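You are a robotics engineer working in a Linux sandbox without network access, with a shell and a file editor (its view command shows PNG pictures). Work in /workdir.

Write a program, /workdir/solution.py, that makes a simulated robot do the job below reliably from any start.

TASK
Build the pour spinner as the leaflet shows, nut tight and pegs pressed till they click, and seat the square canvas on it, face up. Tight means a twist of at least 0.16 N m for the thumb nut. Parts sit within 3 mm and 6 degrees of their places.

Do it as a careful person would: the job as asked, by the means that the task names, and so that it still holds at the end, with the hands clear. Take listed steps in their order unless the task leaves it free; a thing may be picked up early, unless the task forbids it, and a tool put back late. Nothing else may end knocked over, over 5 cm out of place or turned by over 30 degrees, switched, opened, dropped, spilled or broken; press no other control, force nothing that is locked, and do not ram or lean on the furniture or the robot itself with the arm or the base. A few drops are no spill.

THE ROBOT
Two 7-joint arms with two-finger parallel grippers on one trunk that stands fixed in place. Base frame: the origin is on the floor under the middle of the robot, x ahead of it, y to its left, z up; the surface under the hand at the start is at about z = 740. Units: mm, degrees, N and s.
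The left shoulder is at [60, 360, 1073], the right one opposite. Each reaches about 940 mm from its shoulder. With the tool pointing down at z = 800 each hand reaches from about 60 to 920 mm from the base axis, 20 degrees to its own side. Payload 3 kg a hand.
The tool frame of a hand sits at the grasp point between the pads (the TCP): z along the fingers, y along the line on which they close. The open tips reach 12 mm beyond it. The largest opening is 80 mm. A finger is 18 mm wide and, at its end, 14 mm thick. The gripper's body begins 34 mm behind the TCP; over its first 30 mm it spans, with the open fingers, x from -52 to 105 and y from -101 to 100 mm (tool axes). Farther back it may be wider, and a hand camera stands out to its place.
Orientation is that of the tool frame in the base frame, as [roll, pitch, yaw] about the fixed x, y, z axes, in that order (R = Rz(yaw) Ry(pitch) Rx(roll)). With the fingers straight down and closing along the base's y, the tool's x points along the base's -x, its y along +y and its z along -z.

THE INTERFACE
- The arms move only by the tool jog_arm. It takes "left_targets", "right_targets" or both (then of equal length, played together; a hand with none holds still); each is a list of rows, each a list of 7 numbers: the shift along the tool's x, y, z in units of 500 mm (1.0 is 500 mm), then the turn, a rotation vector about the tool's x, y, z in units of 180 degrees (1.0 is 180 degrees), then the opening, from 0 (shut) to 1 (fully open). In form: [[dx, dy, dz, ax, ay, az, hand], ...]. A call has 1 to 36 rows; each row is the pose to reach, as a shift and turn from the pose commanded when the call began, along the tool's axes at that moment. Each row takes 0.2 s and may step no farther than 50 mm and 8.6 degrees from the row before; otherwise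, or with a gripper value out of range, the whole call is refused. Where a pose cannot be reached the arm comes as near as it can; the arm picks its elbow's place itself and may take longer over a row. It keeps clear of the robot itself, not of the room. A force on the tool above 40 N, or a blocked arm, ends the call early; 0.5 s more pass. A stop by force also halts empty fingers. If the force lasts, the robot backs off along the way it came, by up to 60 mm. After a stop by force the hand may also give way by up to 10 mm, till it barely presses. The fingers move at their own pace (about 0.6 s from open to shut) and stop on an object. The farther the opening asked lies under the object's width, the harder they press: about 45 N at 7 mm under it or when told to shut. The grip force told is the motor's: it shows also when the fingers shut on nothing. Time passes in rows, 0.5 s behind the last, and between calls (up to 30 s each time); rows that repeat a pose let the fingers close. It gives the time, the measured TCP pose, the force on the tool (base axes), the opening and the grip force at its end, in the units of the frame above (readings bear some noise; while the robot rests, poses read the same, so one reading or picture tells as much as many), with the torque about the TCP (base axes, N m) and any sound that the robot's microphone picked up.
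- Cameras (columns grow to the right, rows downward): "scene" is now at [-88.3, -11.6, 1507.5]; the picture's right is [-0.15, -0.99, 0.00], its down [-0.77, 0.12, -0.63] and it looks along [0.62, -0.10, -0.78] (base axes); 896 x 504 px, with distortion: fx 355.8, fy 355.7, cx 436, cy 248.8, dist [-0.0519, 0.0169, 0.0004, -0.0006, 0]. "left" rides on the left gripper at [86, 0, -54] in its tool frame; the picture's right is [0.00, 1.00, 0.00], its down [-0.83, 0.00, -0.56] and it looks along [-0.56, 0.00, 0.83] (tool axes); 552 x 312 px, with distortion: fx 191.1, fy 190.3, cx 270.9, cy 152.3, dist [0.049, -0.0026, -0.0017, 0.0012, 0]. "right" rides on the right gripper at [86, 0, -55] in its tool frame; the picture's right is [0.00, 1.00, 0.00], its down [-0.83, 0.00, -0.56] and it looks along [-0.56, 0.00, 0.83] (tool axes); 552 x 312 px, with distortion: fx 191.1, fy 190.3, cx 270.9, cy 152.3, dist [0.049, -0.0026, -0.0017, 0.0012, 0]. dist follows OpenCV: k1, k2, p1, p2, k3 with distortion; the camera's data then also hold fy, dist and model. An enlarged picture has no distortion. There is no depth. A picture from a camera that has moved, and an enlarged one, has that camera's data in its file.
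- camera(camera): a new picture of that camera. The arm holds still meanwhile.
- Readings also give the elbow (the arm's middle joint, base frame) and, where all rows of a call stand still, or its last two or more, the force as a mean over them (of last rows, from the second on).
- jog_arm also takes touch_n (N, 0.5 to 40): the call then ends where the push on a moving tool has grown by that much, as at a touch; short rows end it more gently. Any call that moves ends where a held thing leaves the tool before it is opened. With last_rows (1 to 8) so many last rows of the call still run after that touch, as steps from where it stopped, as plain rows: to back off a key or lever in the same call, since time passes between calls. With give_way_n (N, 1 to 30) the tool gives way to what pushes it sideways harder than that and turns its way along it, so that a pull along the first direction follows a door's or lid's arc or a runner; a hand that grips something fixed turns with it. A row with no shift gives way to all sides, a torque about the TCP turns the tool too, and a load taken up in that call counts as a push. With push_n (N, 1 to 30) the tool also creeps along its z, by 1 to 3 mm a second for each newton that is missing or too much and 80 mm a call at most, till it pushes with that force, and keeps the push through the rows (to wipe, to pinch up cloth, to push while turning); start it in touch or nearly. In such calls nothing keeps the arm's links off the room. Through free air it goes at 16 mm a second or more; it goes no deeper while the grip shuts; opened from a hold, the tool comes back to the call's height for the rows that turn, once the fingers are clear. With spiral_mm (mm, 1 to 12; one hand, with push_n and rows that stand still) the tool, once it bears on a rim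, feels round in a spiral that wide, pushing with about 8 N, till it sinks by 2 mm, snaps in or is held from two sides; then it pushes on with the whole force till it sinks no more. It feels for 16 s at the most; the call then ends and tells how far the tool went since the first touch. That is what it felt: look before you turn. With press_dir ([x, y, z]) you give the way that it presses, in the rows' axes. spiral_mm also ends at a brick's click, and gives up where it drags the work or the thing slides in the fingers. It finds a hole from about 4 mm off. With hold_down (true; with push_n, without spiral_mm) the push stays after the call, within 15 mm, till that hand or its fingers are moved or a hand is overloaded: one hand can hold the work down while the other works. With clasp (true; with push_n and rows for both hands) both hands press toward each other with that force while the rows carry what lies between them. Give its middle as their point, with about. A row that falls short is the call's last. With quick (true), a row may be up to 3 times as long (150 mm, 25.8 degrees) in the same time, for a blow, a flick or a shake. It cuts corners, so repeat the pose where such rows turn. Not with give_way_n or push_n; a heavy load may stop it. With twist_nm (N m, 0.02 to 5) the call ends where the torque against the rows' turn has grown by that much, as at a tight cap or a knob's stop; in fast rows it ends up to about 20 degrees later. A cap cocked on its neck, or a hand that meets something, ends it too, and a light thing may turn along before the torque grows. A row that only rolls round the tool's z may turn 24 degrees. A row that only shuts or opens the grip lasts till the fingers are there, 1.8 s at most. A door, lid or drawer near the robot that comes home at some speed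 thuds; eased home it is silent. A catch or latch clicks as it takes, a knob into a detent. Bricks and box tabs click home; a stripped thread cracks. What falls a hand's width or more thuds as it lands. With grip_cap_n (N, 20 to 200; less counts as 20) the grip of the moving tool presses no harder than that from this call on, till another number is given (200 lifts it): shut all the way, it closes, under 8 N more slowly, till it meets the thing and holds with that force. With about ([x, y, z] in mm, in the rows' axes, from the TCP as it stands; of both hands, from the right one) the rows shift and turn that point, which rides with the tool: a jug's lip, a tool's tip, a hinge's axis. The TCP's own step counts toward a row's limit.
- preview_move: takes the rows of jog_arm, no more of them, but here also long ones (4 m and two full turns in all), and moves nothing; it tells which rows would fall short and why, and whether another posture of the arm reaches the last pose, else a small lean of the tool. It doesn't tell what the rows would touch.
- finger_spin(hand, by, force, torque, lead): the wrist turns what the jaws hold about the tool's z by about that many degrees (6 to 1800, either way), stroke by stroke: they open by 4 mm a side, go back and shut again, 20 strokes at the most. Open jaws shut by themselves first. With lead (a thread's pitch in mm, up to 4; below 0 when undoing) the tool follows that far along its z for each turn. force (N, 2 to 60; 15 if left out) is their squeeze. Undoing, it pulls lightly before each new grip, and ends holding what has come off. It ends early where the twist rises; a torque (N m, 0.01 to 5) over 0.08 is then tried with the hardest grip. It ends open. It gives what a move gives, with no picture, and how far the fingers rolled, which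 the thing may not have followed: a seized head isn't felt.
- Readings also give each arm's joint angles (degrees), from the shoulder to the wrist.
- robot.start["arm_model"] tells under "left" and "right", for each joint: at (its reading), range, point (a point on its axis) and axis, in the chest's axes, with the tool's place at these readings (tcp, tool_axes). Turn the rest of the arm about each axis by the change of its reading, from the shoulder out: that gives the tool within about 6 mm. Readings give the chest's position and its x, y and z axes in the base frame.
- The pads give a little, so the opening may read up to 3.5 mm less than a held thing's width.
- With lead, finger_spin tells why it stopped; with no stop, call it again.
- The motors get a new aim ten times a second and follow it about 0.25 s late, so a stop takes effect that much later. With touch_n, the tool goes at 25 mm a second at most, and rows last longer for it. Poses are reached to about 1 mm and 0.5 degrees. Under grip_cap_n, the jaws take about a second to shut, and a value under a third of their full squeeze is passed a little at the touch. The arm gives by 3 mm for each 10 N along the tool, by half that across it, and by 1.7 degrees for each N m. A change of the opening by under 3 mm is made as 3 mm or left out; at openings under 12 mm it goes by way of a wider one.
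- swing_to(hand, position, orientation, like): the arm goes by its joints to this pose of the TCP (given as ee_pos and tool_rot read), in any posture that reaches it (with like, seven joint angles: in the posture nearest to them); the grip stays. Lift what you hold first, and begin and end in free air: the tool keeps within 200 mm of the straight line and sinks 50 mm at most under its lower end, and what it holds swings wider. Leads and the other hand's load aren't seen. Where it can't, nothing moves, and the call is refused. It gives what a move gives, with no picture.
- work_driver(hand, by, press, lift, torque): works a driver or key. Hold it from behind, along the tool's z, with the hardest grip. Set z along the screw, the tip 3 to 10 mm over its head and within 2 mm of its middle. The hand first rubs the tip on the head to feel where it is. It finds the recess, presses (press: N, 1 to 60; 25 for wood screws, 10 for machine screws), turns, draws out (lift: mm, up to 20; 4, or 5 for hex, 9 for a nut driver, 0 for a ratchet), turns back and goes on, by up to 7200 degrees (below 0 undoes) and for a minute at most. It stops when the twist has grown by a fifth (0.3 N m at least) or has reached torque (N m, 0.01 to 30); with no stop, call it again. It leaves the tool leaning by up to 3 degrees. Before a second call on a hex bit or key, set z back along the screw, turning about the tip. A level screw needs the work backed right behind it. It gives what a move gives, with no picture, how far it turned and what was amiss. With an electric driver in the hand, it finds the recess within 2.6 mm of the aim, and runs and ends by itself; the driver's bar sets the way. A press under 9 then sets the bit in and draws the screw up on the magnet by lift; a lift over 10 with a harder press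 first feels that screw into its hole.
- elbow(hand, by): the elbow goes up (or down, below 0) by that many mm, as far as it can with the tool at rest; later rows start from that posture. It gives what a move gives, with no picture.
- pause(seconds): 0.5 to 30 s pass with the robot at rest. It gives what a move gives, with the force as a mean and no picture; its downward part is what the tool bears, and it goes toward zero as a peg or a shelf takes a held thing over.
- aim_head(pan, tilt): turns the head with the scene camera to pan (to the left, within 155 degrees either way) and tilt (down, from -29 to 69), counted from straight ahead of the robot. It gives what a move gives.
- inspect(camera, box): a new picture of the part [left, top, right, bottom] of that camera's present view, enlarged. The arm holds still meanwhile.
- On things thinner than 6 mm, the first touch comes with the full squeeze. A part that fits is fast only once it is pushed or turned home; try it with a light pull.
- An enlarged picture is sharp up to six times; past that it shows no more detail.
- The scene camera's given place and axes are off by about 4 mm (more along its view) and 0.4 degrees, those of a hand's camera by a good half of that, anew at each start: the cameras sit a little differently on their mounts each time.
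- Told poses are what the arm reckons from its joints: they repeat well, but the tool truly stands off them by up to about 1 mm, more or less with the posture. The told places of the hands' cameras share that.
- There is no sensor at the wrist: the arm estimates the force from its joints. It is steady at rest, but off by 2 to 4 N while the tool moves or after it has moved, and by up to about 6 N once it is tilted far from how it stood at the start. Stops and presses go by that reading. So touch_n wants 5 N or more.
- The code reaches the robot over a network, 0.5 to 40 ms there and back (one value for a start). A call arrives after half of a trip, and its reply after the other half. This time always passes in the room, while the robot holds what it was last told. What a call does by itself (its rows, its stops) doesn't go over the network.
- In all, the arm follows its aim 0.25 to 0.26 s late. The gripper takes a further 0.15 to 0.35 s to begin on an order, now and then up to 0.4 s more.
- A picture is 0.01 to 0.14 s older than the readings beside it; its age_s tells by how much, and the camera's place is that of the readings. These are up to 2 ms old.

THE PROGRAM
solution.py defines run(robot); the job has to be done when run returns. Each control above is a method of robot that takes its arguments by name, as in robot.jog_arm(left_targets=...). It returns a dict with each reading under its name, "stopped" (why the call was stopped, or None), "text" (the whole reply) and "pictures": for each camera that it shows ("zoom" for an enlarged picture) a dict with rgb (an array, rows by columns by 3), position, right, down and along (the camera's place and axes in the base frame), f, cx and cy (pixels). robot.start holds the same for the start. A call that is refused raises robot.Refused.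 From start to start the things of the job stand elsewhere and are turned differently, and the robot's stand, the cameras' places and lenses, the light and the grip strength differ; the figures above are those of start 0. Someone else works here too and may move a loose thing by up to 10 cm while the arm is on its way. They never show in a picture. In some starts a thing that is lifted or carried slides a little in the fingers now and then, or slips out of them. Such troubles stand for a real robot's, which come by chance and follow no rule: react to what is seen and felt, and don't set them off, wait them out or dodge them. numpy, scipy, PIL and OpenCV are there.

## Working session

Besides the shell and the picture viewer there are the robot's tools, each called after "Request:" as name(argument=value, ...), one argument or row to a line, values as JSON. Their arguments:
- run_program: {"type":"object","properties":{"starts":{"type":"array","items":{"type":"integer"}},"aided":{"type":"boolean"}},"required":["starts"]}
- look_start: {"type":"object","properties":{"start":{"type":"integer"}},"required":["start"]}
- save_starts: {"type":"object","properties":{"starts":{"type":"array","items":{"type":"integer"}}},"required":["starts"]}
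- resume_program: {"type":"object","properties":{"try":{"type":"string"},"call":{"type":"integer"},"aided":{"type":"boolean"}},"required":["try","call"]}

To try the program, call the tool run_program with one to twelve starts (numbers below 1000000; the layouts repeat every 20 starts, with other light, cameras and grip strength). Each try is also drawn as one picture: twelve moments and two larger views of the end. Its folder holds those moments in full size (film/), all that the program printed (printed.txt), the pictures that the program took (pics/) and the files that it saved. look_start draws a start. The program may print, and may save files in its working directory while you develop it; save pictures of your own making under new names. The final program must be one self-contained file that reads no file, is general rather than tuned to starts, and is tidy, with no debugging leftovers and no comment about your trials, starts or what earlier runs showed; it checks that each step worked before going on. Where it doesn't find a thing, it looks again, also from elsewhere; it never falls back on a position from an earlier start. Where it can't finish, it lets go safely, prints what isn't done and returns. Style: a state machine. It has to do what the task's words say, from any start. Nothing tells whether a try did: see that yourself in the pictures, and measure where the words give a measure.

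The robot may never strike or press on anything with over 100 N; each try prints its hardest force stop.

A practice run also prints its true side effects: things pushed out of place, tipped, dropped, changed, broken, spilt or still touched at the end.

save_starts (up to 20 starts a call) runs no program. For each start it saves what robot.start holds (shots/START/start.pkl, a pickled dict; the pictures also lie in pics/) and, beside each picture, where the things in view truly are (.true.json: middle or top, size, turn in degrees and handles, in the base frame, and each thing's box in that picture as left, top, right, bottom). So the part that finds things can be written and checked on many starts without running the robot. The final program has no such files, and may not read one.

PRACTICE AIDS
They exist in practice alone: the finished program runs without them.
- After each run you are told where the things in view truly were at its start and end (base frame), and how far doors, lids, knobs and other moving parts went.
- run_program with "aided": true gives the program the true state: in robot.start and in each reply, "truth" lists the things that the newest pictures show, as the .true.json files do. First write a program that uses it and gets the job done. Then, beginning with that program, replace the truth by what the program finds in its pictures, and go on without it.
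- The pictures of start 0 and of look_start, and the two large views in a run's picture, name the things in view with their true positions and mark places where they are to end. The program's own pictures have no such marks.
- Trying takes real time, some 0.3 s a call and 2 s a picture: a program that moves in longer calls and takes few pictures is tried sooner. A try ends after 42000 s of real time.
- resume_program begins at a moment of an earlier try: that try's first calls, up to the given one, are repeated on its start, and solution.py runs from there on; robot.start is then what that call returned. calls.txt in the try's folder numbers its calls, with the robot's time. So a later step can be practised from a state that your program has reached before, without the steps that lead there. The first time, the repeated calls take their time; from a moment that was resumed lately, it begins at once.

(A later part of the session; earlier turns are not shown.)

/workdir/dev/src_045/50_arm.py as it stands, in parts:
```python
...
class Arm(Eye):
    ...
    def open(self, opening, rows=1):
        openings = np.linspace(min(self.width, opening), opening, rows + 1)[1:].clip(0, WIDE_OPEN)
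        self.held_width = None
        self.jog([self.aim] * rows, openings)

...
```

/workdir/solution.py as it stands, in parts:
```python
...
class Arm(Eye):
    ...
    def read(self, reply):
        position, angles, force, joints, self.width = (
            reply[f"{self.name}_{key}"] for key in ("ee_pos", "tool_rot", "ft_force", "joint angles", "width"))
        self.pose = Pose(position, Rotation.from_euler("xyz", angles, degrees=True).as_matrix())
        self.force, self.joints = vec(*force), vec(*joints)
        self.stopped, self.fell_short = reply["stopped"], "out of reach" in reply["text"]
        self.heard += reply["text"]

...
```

View /workdir/pics/m.png

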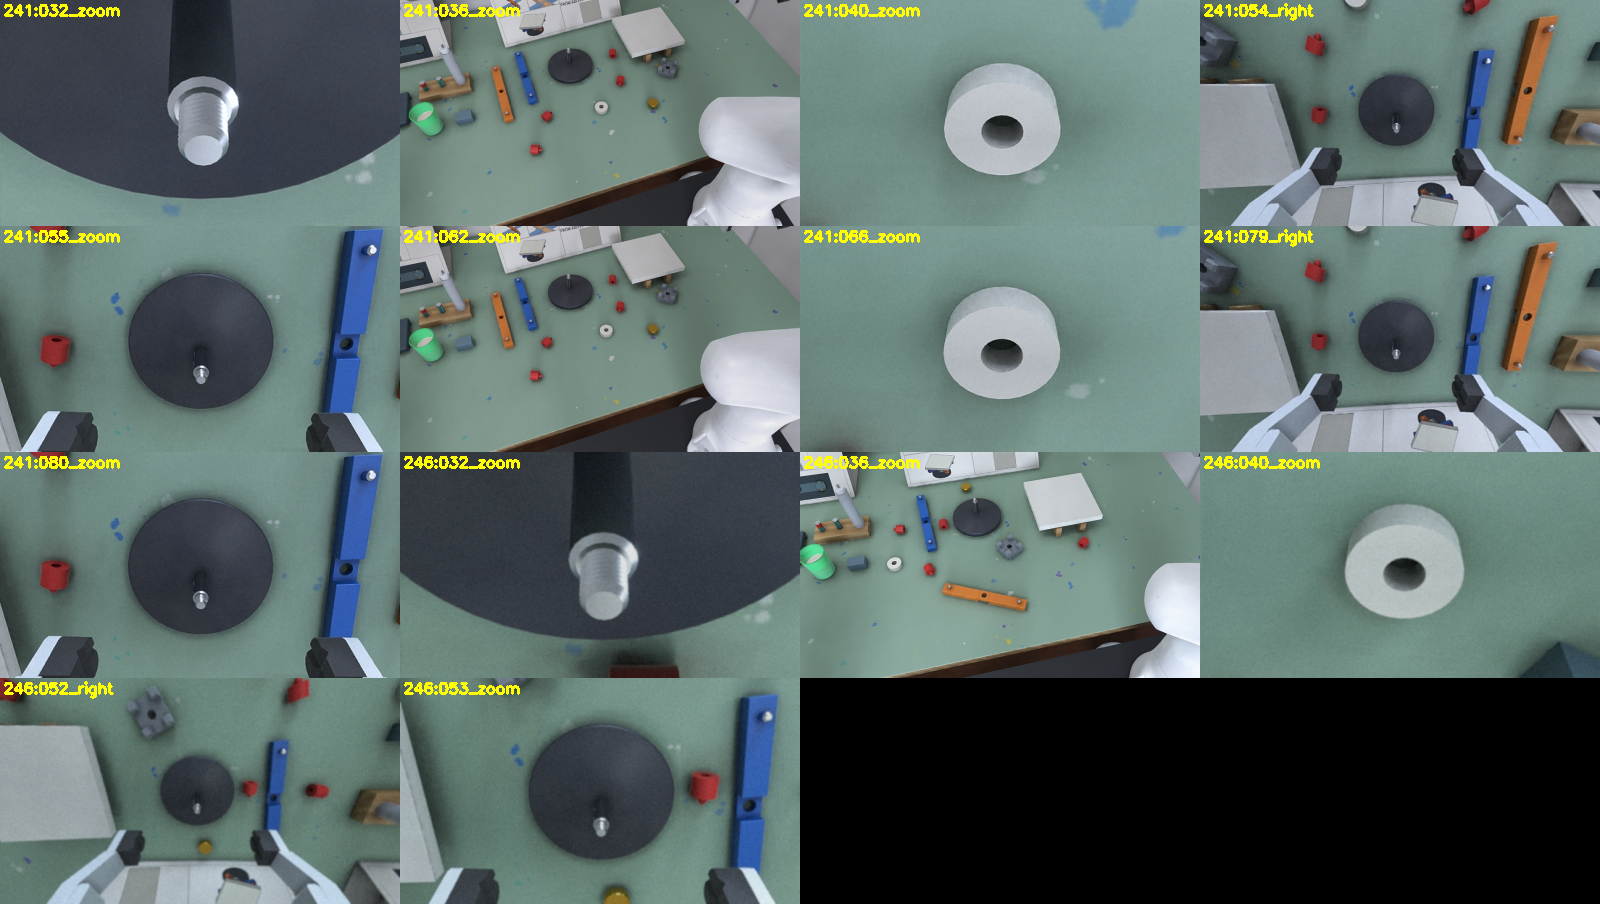

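```bash
cd /workdir && p(){ echo "== $1"; sed -n $2,$3p runs/046_start$1/calls.txt | awk '{printf "%s:%s:%s ",$1,$2,substr($4,1,4)}'; echo; }; p 246 31 44; p 246 106 122; p 243 205 224; p 247 142 160; python3 - <<'EOF'
import glob,os,cv2,numpy as np
def pics(s):
    calls=[int(l.split()[0]) for l in open(f'/workdir/runs/046_start{s}/calls.txt') if l.split()[-1] in('camera','inspect')]
    fs=[f for f in sorted(glob.glob(f'/workdir/runs/046_start{s}/pics/*.png'),key=lambda f:int(os.path.basename(f).split('_')[0])) if not os.path.basename(f).startswith('000')]
    assert len(calls)==len(fs),(len(calls),len(fs)); return list(zip(calls,fs))
ims=[]
for s,c,before,after in ((246,43,2,3),(246,121,2,3),(243,223,2,3),(247,159,2,3)):
    P=pics(s); k=[n for n,_ in P].index(c)
    for n,f in [P[k-2],P[k-1],P[k],P[k+2 if s==246 else k+3]]:
        im=cv2.resize(cv2.imread(f),(440,248),interpolation=cv2.INTER_AREA); cv2.putText(im,f'{s}:{n}',(3,15),0,.5,(0,255,255),2); ims.append(im)
cv2.imwrite('/workdir/pics/m.png',np.vstack([np.hstack(ims[i:i+4]) for i in range(0,len(ims),4)]))
EOF
```

```text
== 246
31:46.5:jog_ 32:47.6:paus 33:47.6:insp 34:49.2:jog_ 35:51.3:jog_ 36:53.1:jog_ 37:54.2:jog_ 38:55.2:paus 39:57.2:jog_ 40:58.7:jog_ 41:61.2:jog_ 42:62.2:paus 43:62.3:came 44:62.6:insp 
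== 246
106:176.0:jog_ 107:177.1:jog_ 108:181.8:jog_ 109:182.8:paus 110:182.8:insp 111:185.1:jog_ 112:187.2:jog_ 113:189.1:jog_ 114:190.4:jog_ 115:191.5:jog_ 116:192.5:paus 117:194.5:jog_ 118:195.4:jog_ 119:197.3:jog_ 120:198.3:paus 121:198.3:came 122:198.7:insp 
== 243
205:482.2:jog_ 206:483.3:jog_ 207:484.4:paus 208:484.4:insp 209:489.3:jog_ 210:490.3:paus 211:490.4:insp 212:492.4:jog_ 213:494.5:jog_ 214:496.5:jog_ 215:497.6:jog_ 216:500.9:jog_ 217:501.8:jog_ 218:502.8:paus 219:504.8:jog_ 220:505.9:jog_ 221:509.1:jog_ 222:510.1:paus 223:510.1:came 224:510.6:insp 
== 247
142:230.4:jog_ 143:231.8:jog_ 144:232.8:paus 145:232.8:insp 146:236.1:jog_ 147:237.2:paus 148:237.2:insp 149:239.0:jog_ 150:241.1:jog_ 151:242.8:jog_ 152:243.9:jog_ 153:245.0:jog_ 154:246.1:paus 155:248.0:jog_ 156:248.9:jog_ 157:251.3:jog_ 158:252.3:paus 159:252.3:came 160:252.6:insp 
```

View /workdir/pics/m.png

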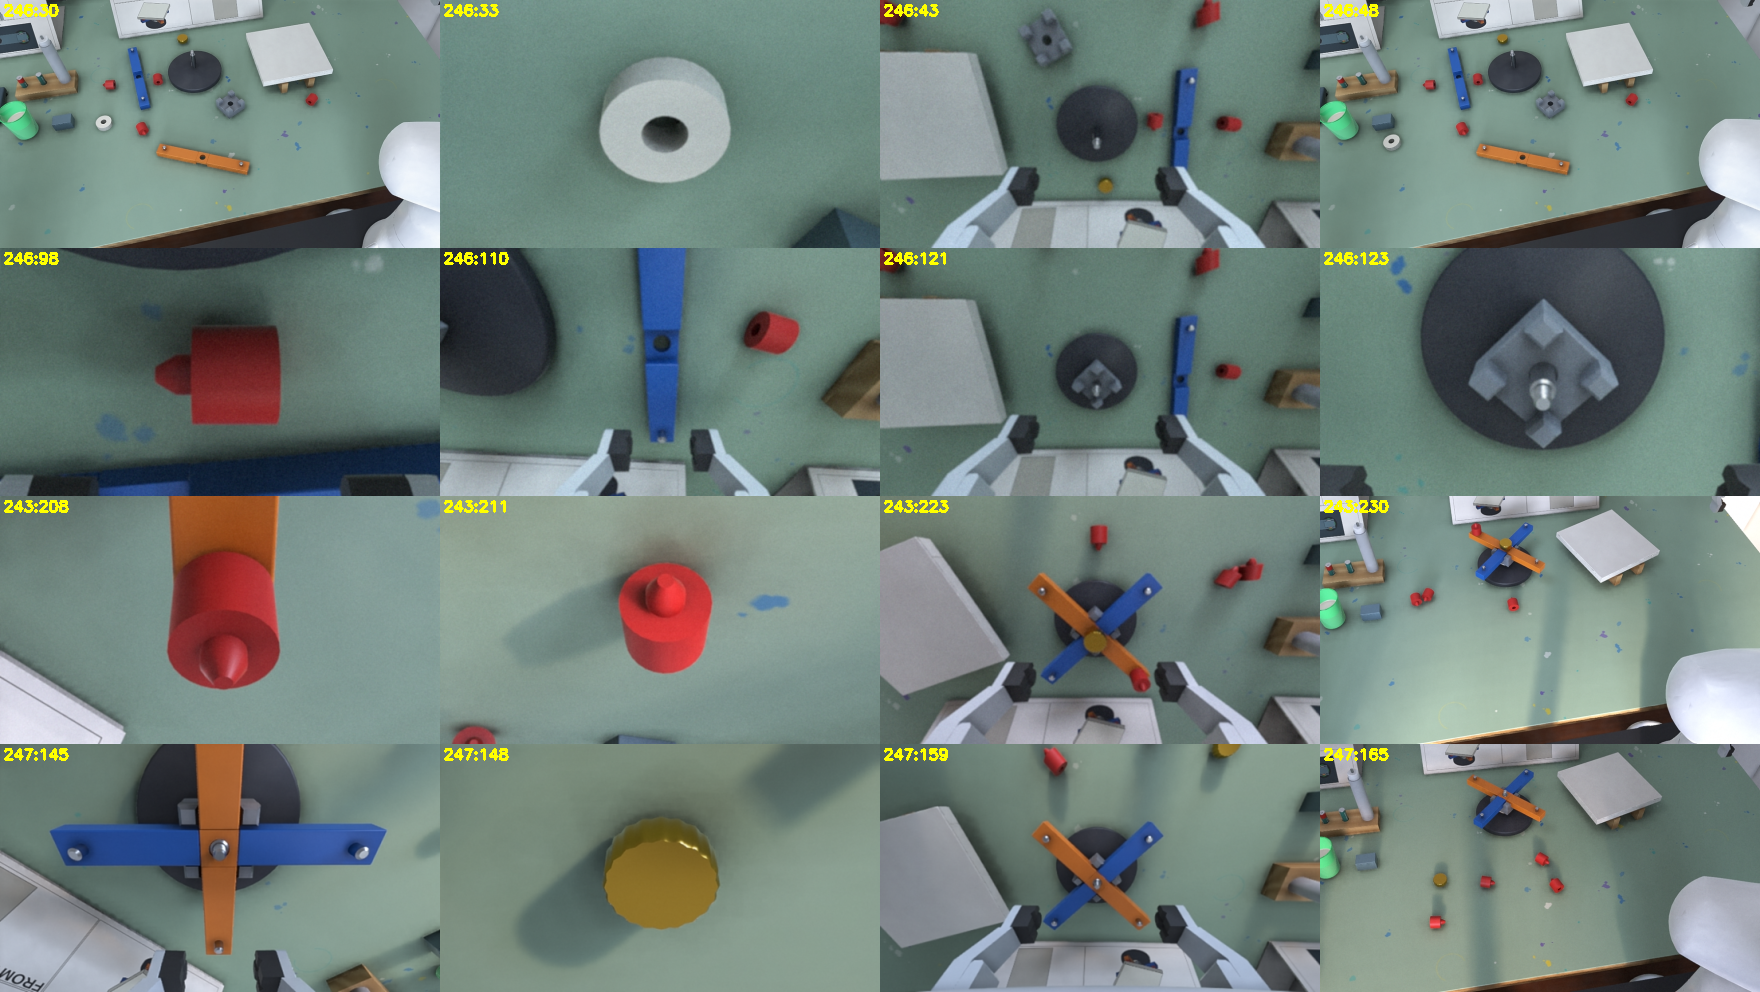

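```bash
cd /workdir && python3 - <<'EOF'
import glob,os,cv2,numpy as np
def pics(s):
    calls=[int(l.split()[0]) for l in open(f'/workdir/runs/046_start{s}/calls.txt') if l.split()[-1] in('camera','inspect')]
    fs=[f for f in sorted(glob.glob(f'/workdir/runs/046_start{s}/pics/*.png'),key=lambda f:int(os.path.basename(f).split('_')[0])) if not os.path.basename(f).startswith('000')]
    return list(zip(calls,fs))
def lab(im,t):
    im=cv2.resize(im,(440,248),interpolation=cv2.INTER_AREA); cv2.putText(im,t,(3,15),0,.5,(0,255,255),2); return im
ims=[lab(cv2.imread(dict(pics(241))[385]),'241 before canvas')]
n,f=[p for p in pics(243) if p[0]>42][0]; ims.append(lab(cv2.imread(f),f'243 call {n}'))
for s in range(240,250):
    f=sorted(glob.glob(f'/workdir/runs/046_start{s}/film/11_*'))[0]; im=cv2.imread(f); h,w=im.shape[:2]
    ims.append(lab(im[int(.08*h):int(.68*h),int(.12*w):int(.72*w)],f'{s} end'))
cv2.imwrite('/workdir/pics/m.png',np.vstack([np.hstack(ims[i:i+4]) for i in range(0,len(ims),4)]))
EOF
cmp solution.py dev/solution_046.py && echo "solution.py is the tested final build"
```

```text
solution.py is the tested final build
```

View /workdir/pics/m.png

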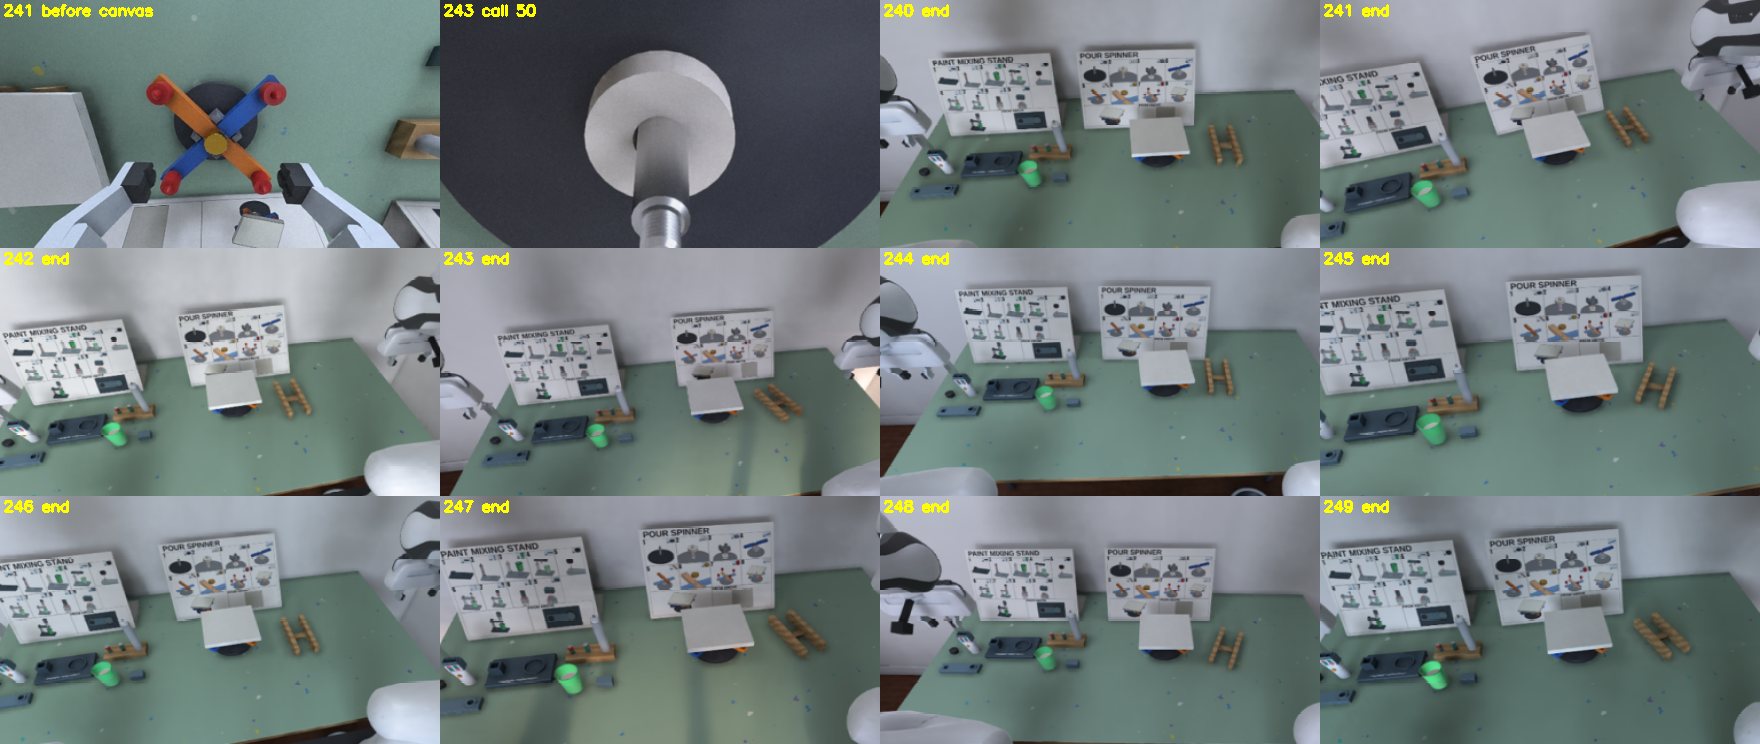

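```bash
cd /workdir && cmp solution.py dev/solution_046.py && echo same && python3 -c "import ast;ast.parse(open('solution.py').read());print('parses')" && wc -l solution.py && grep -nE "open\(|truth|pickle|imread|imwrite|np\.load|np\.save" solution.py | head
```

```text
same
parses
2412 solution.py
1048:    def open(self, opening, rows=1):
2056:        arm.open(round(arm.width) + 2 * JAW_PLAY, rows=3)
2154:        self.arm.open(WIDTHS[self.part.kind] + JAW_PLAY)
2251:        arm.open(WIDE_OPEN, rows=10)
2277:        arm.open(WIDE_OPEN if at_canvas else round(arm.width) + 4 + JAW_PLAY * bool(arm.held_width))
2405:    def lower_and_open(self):
```

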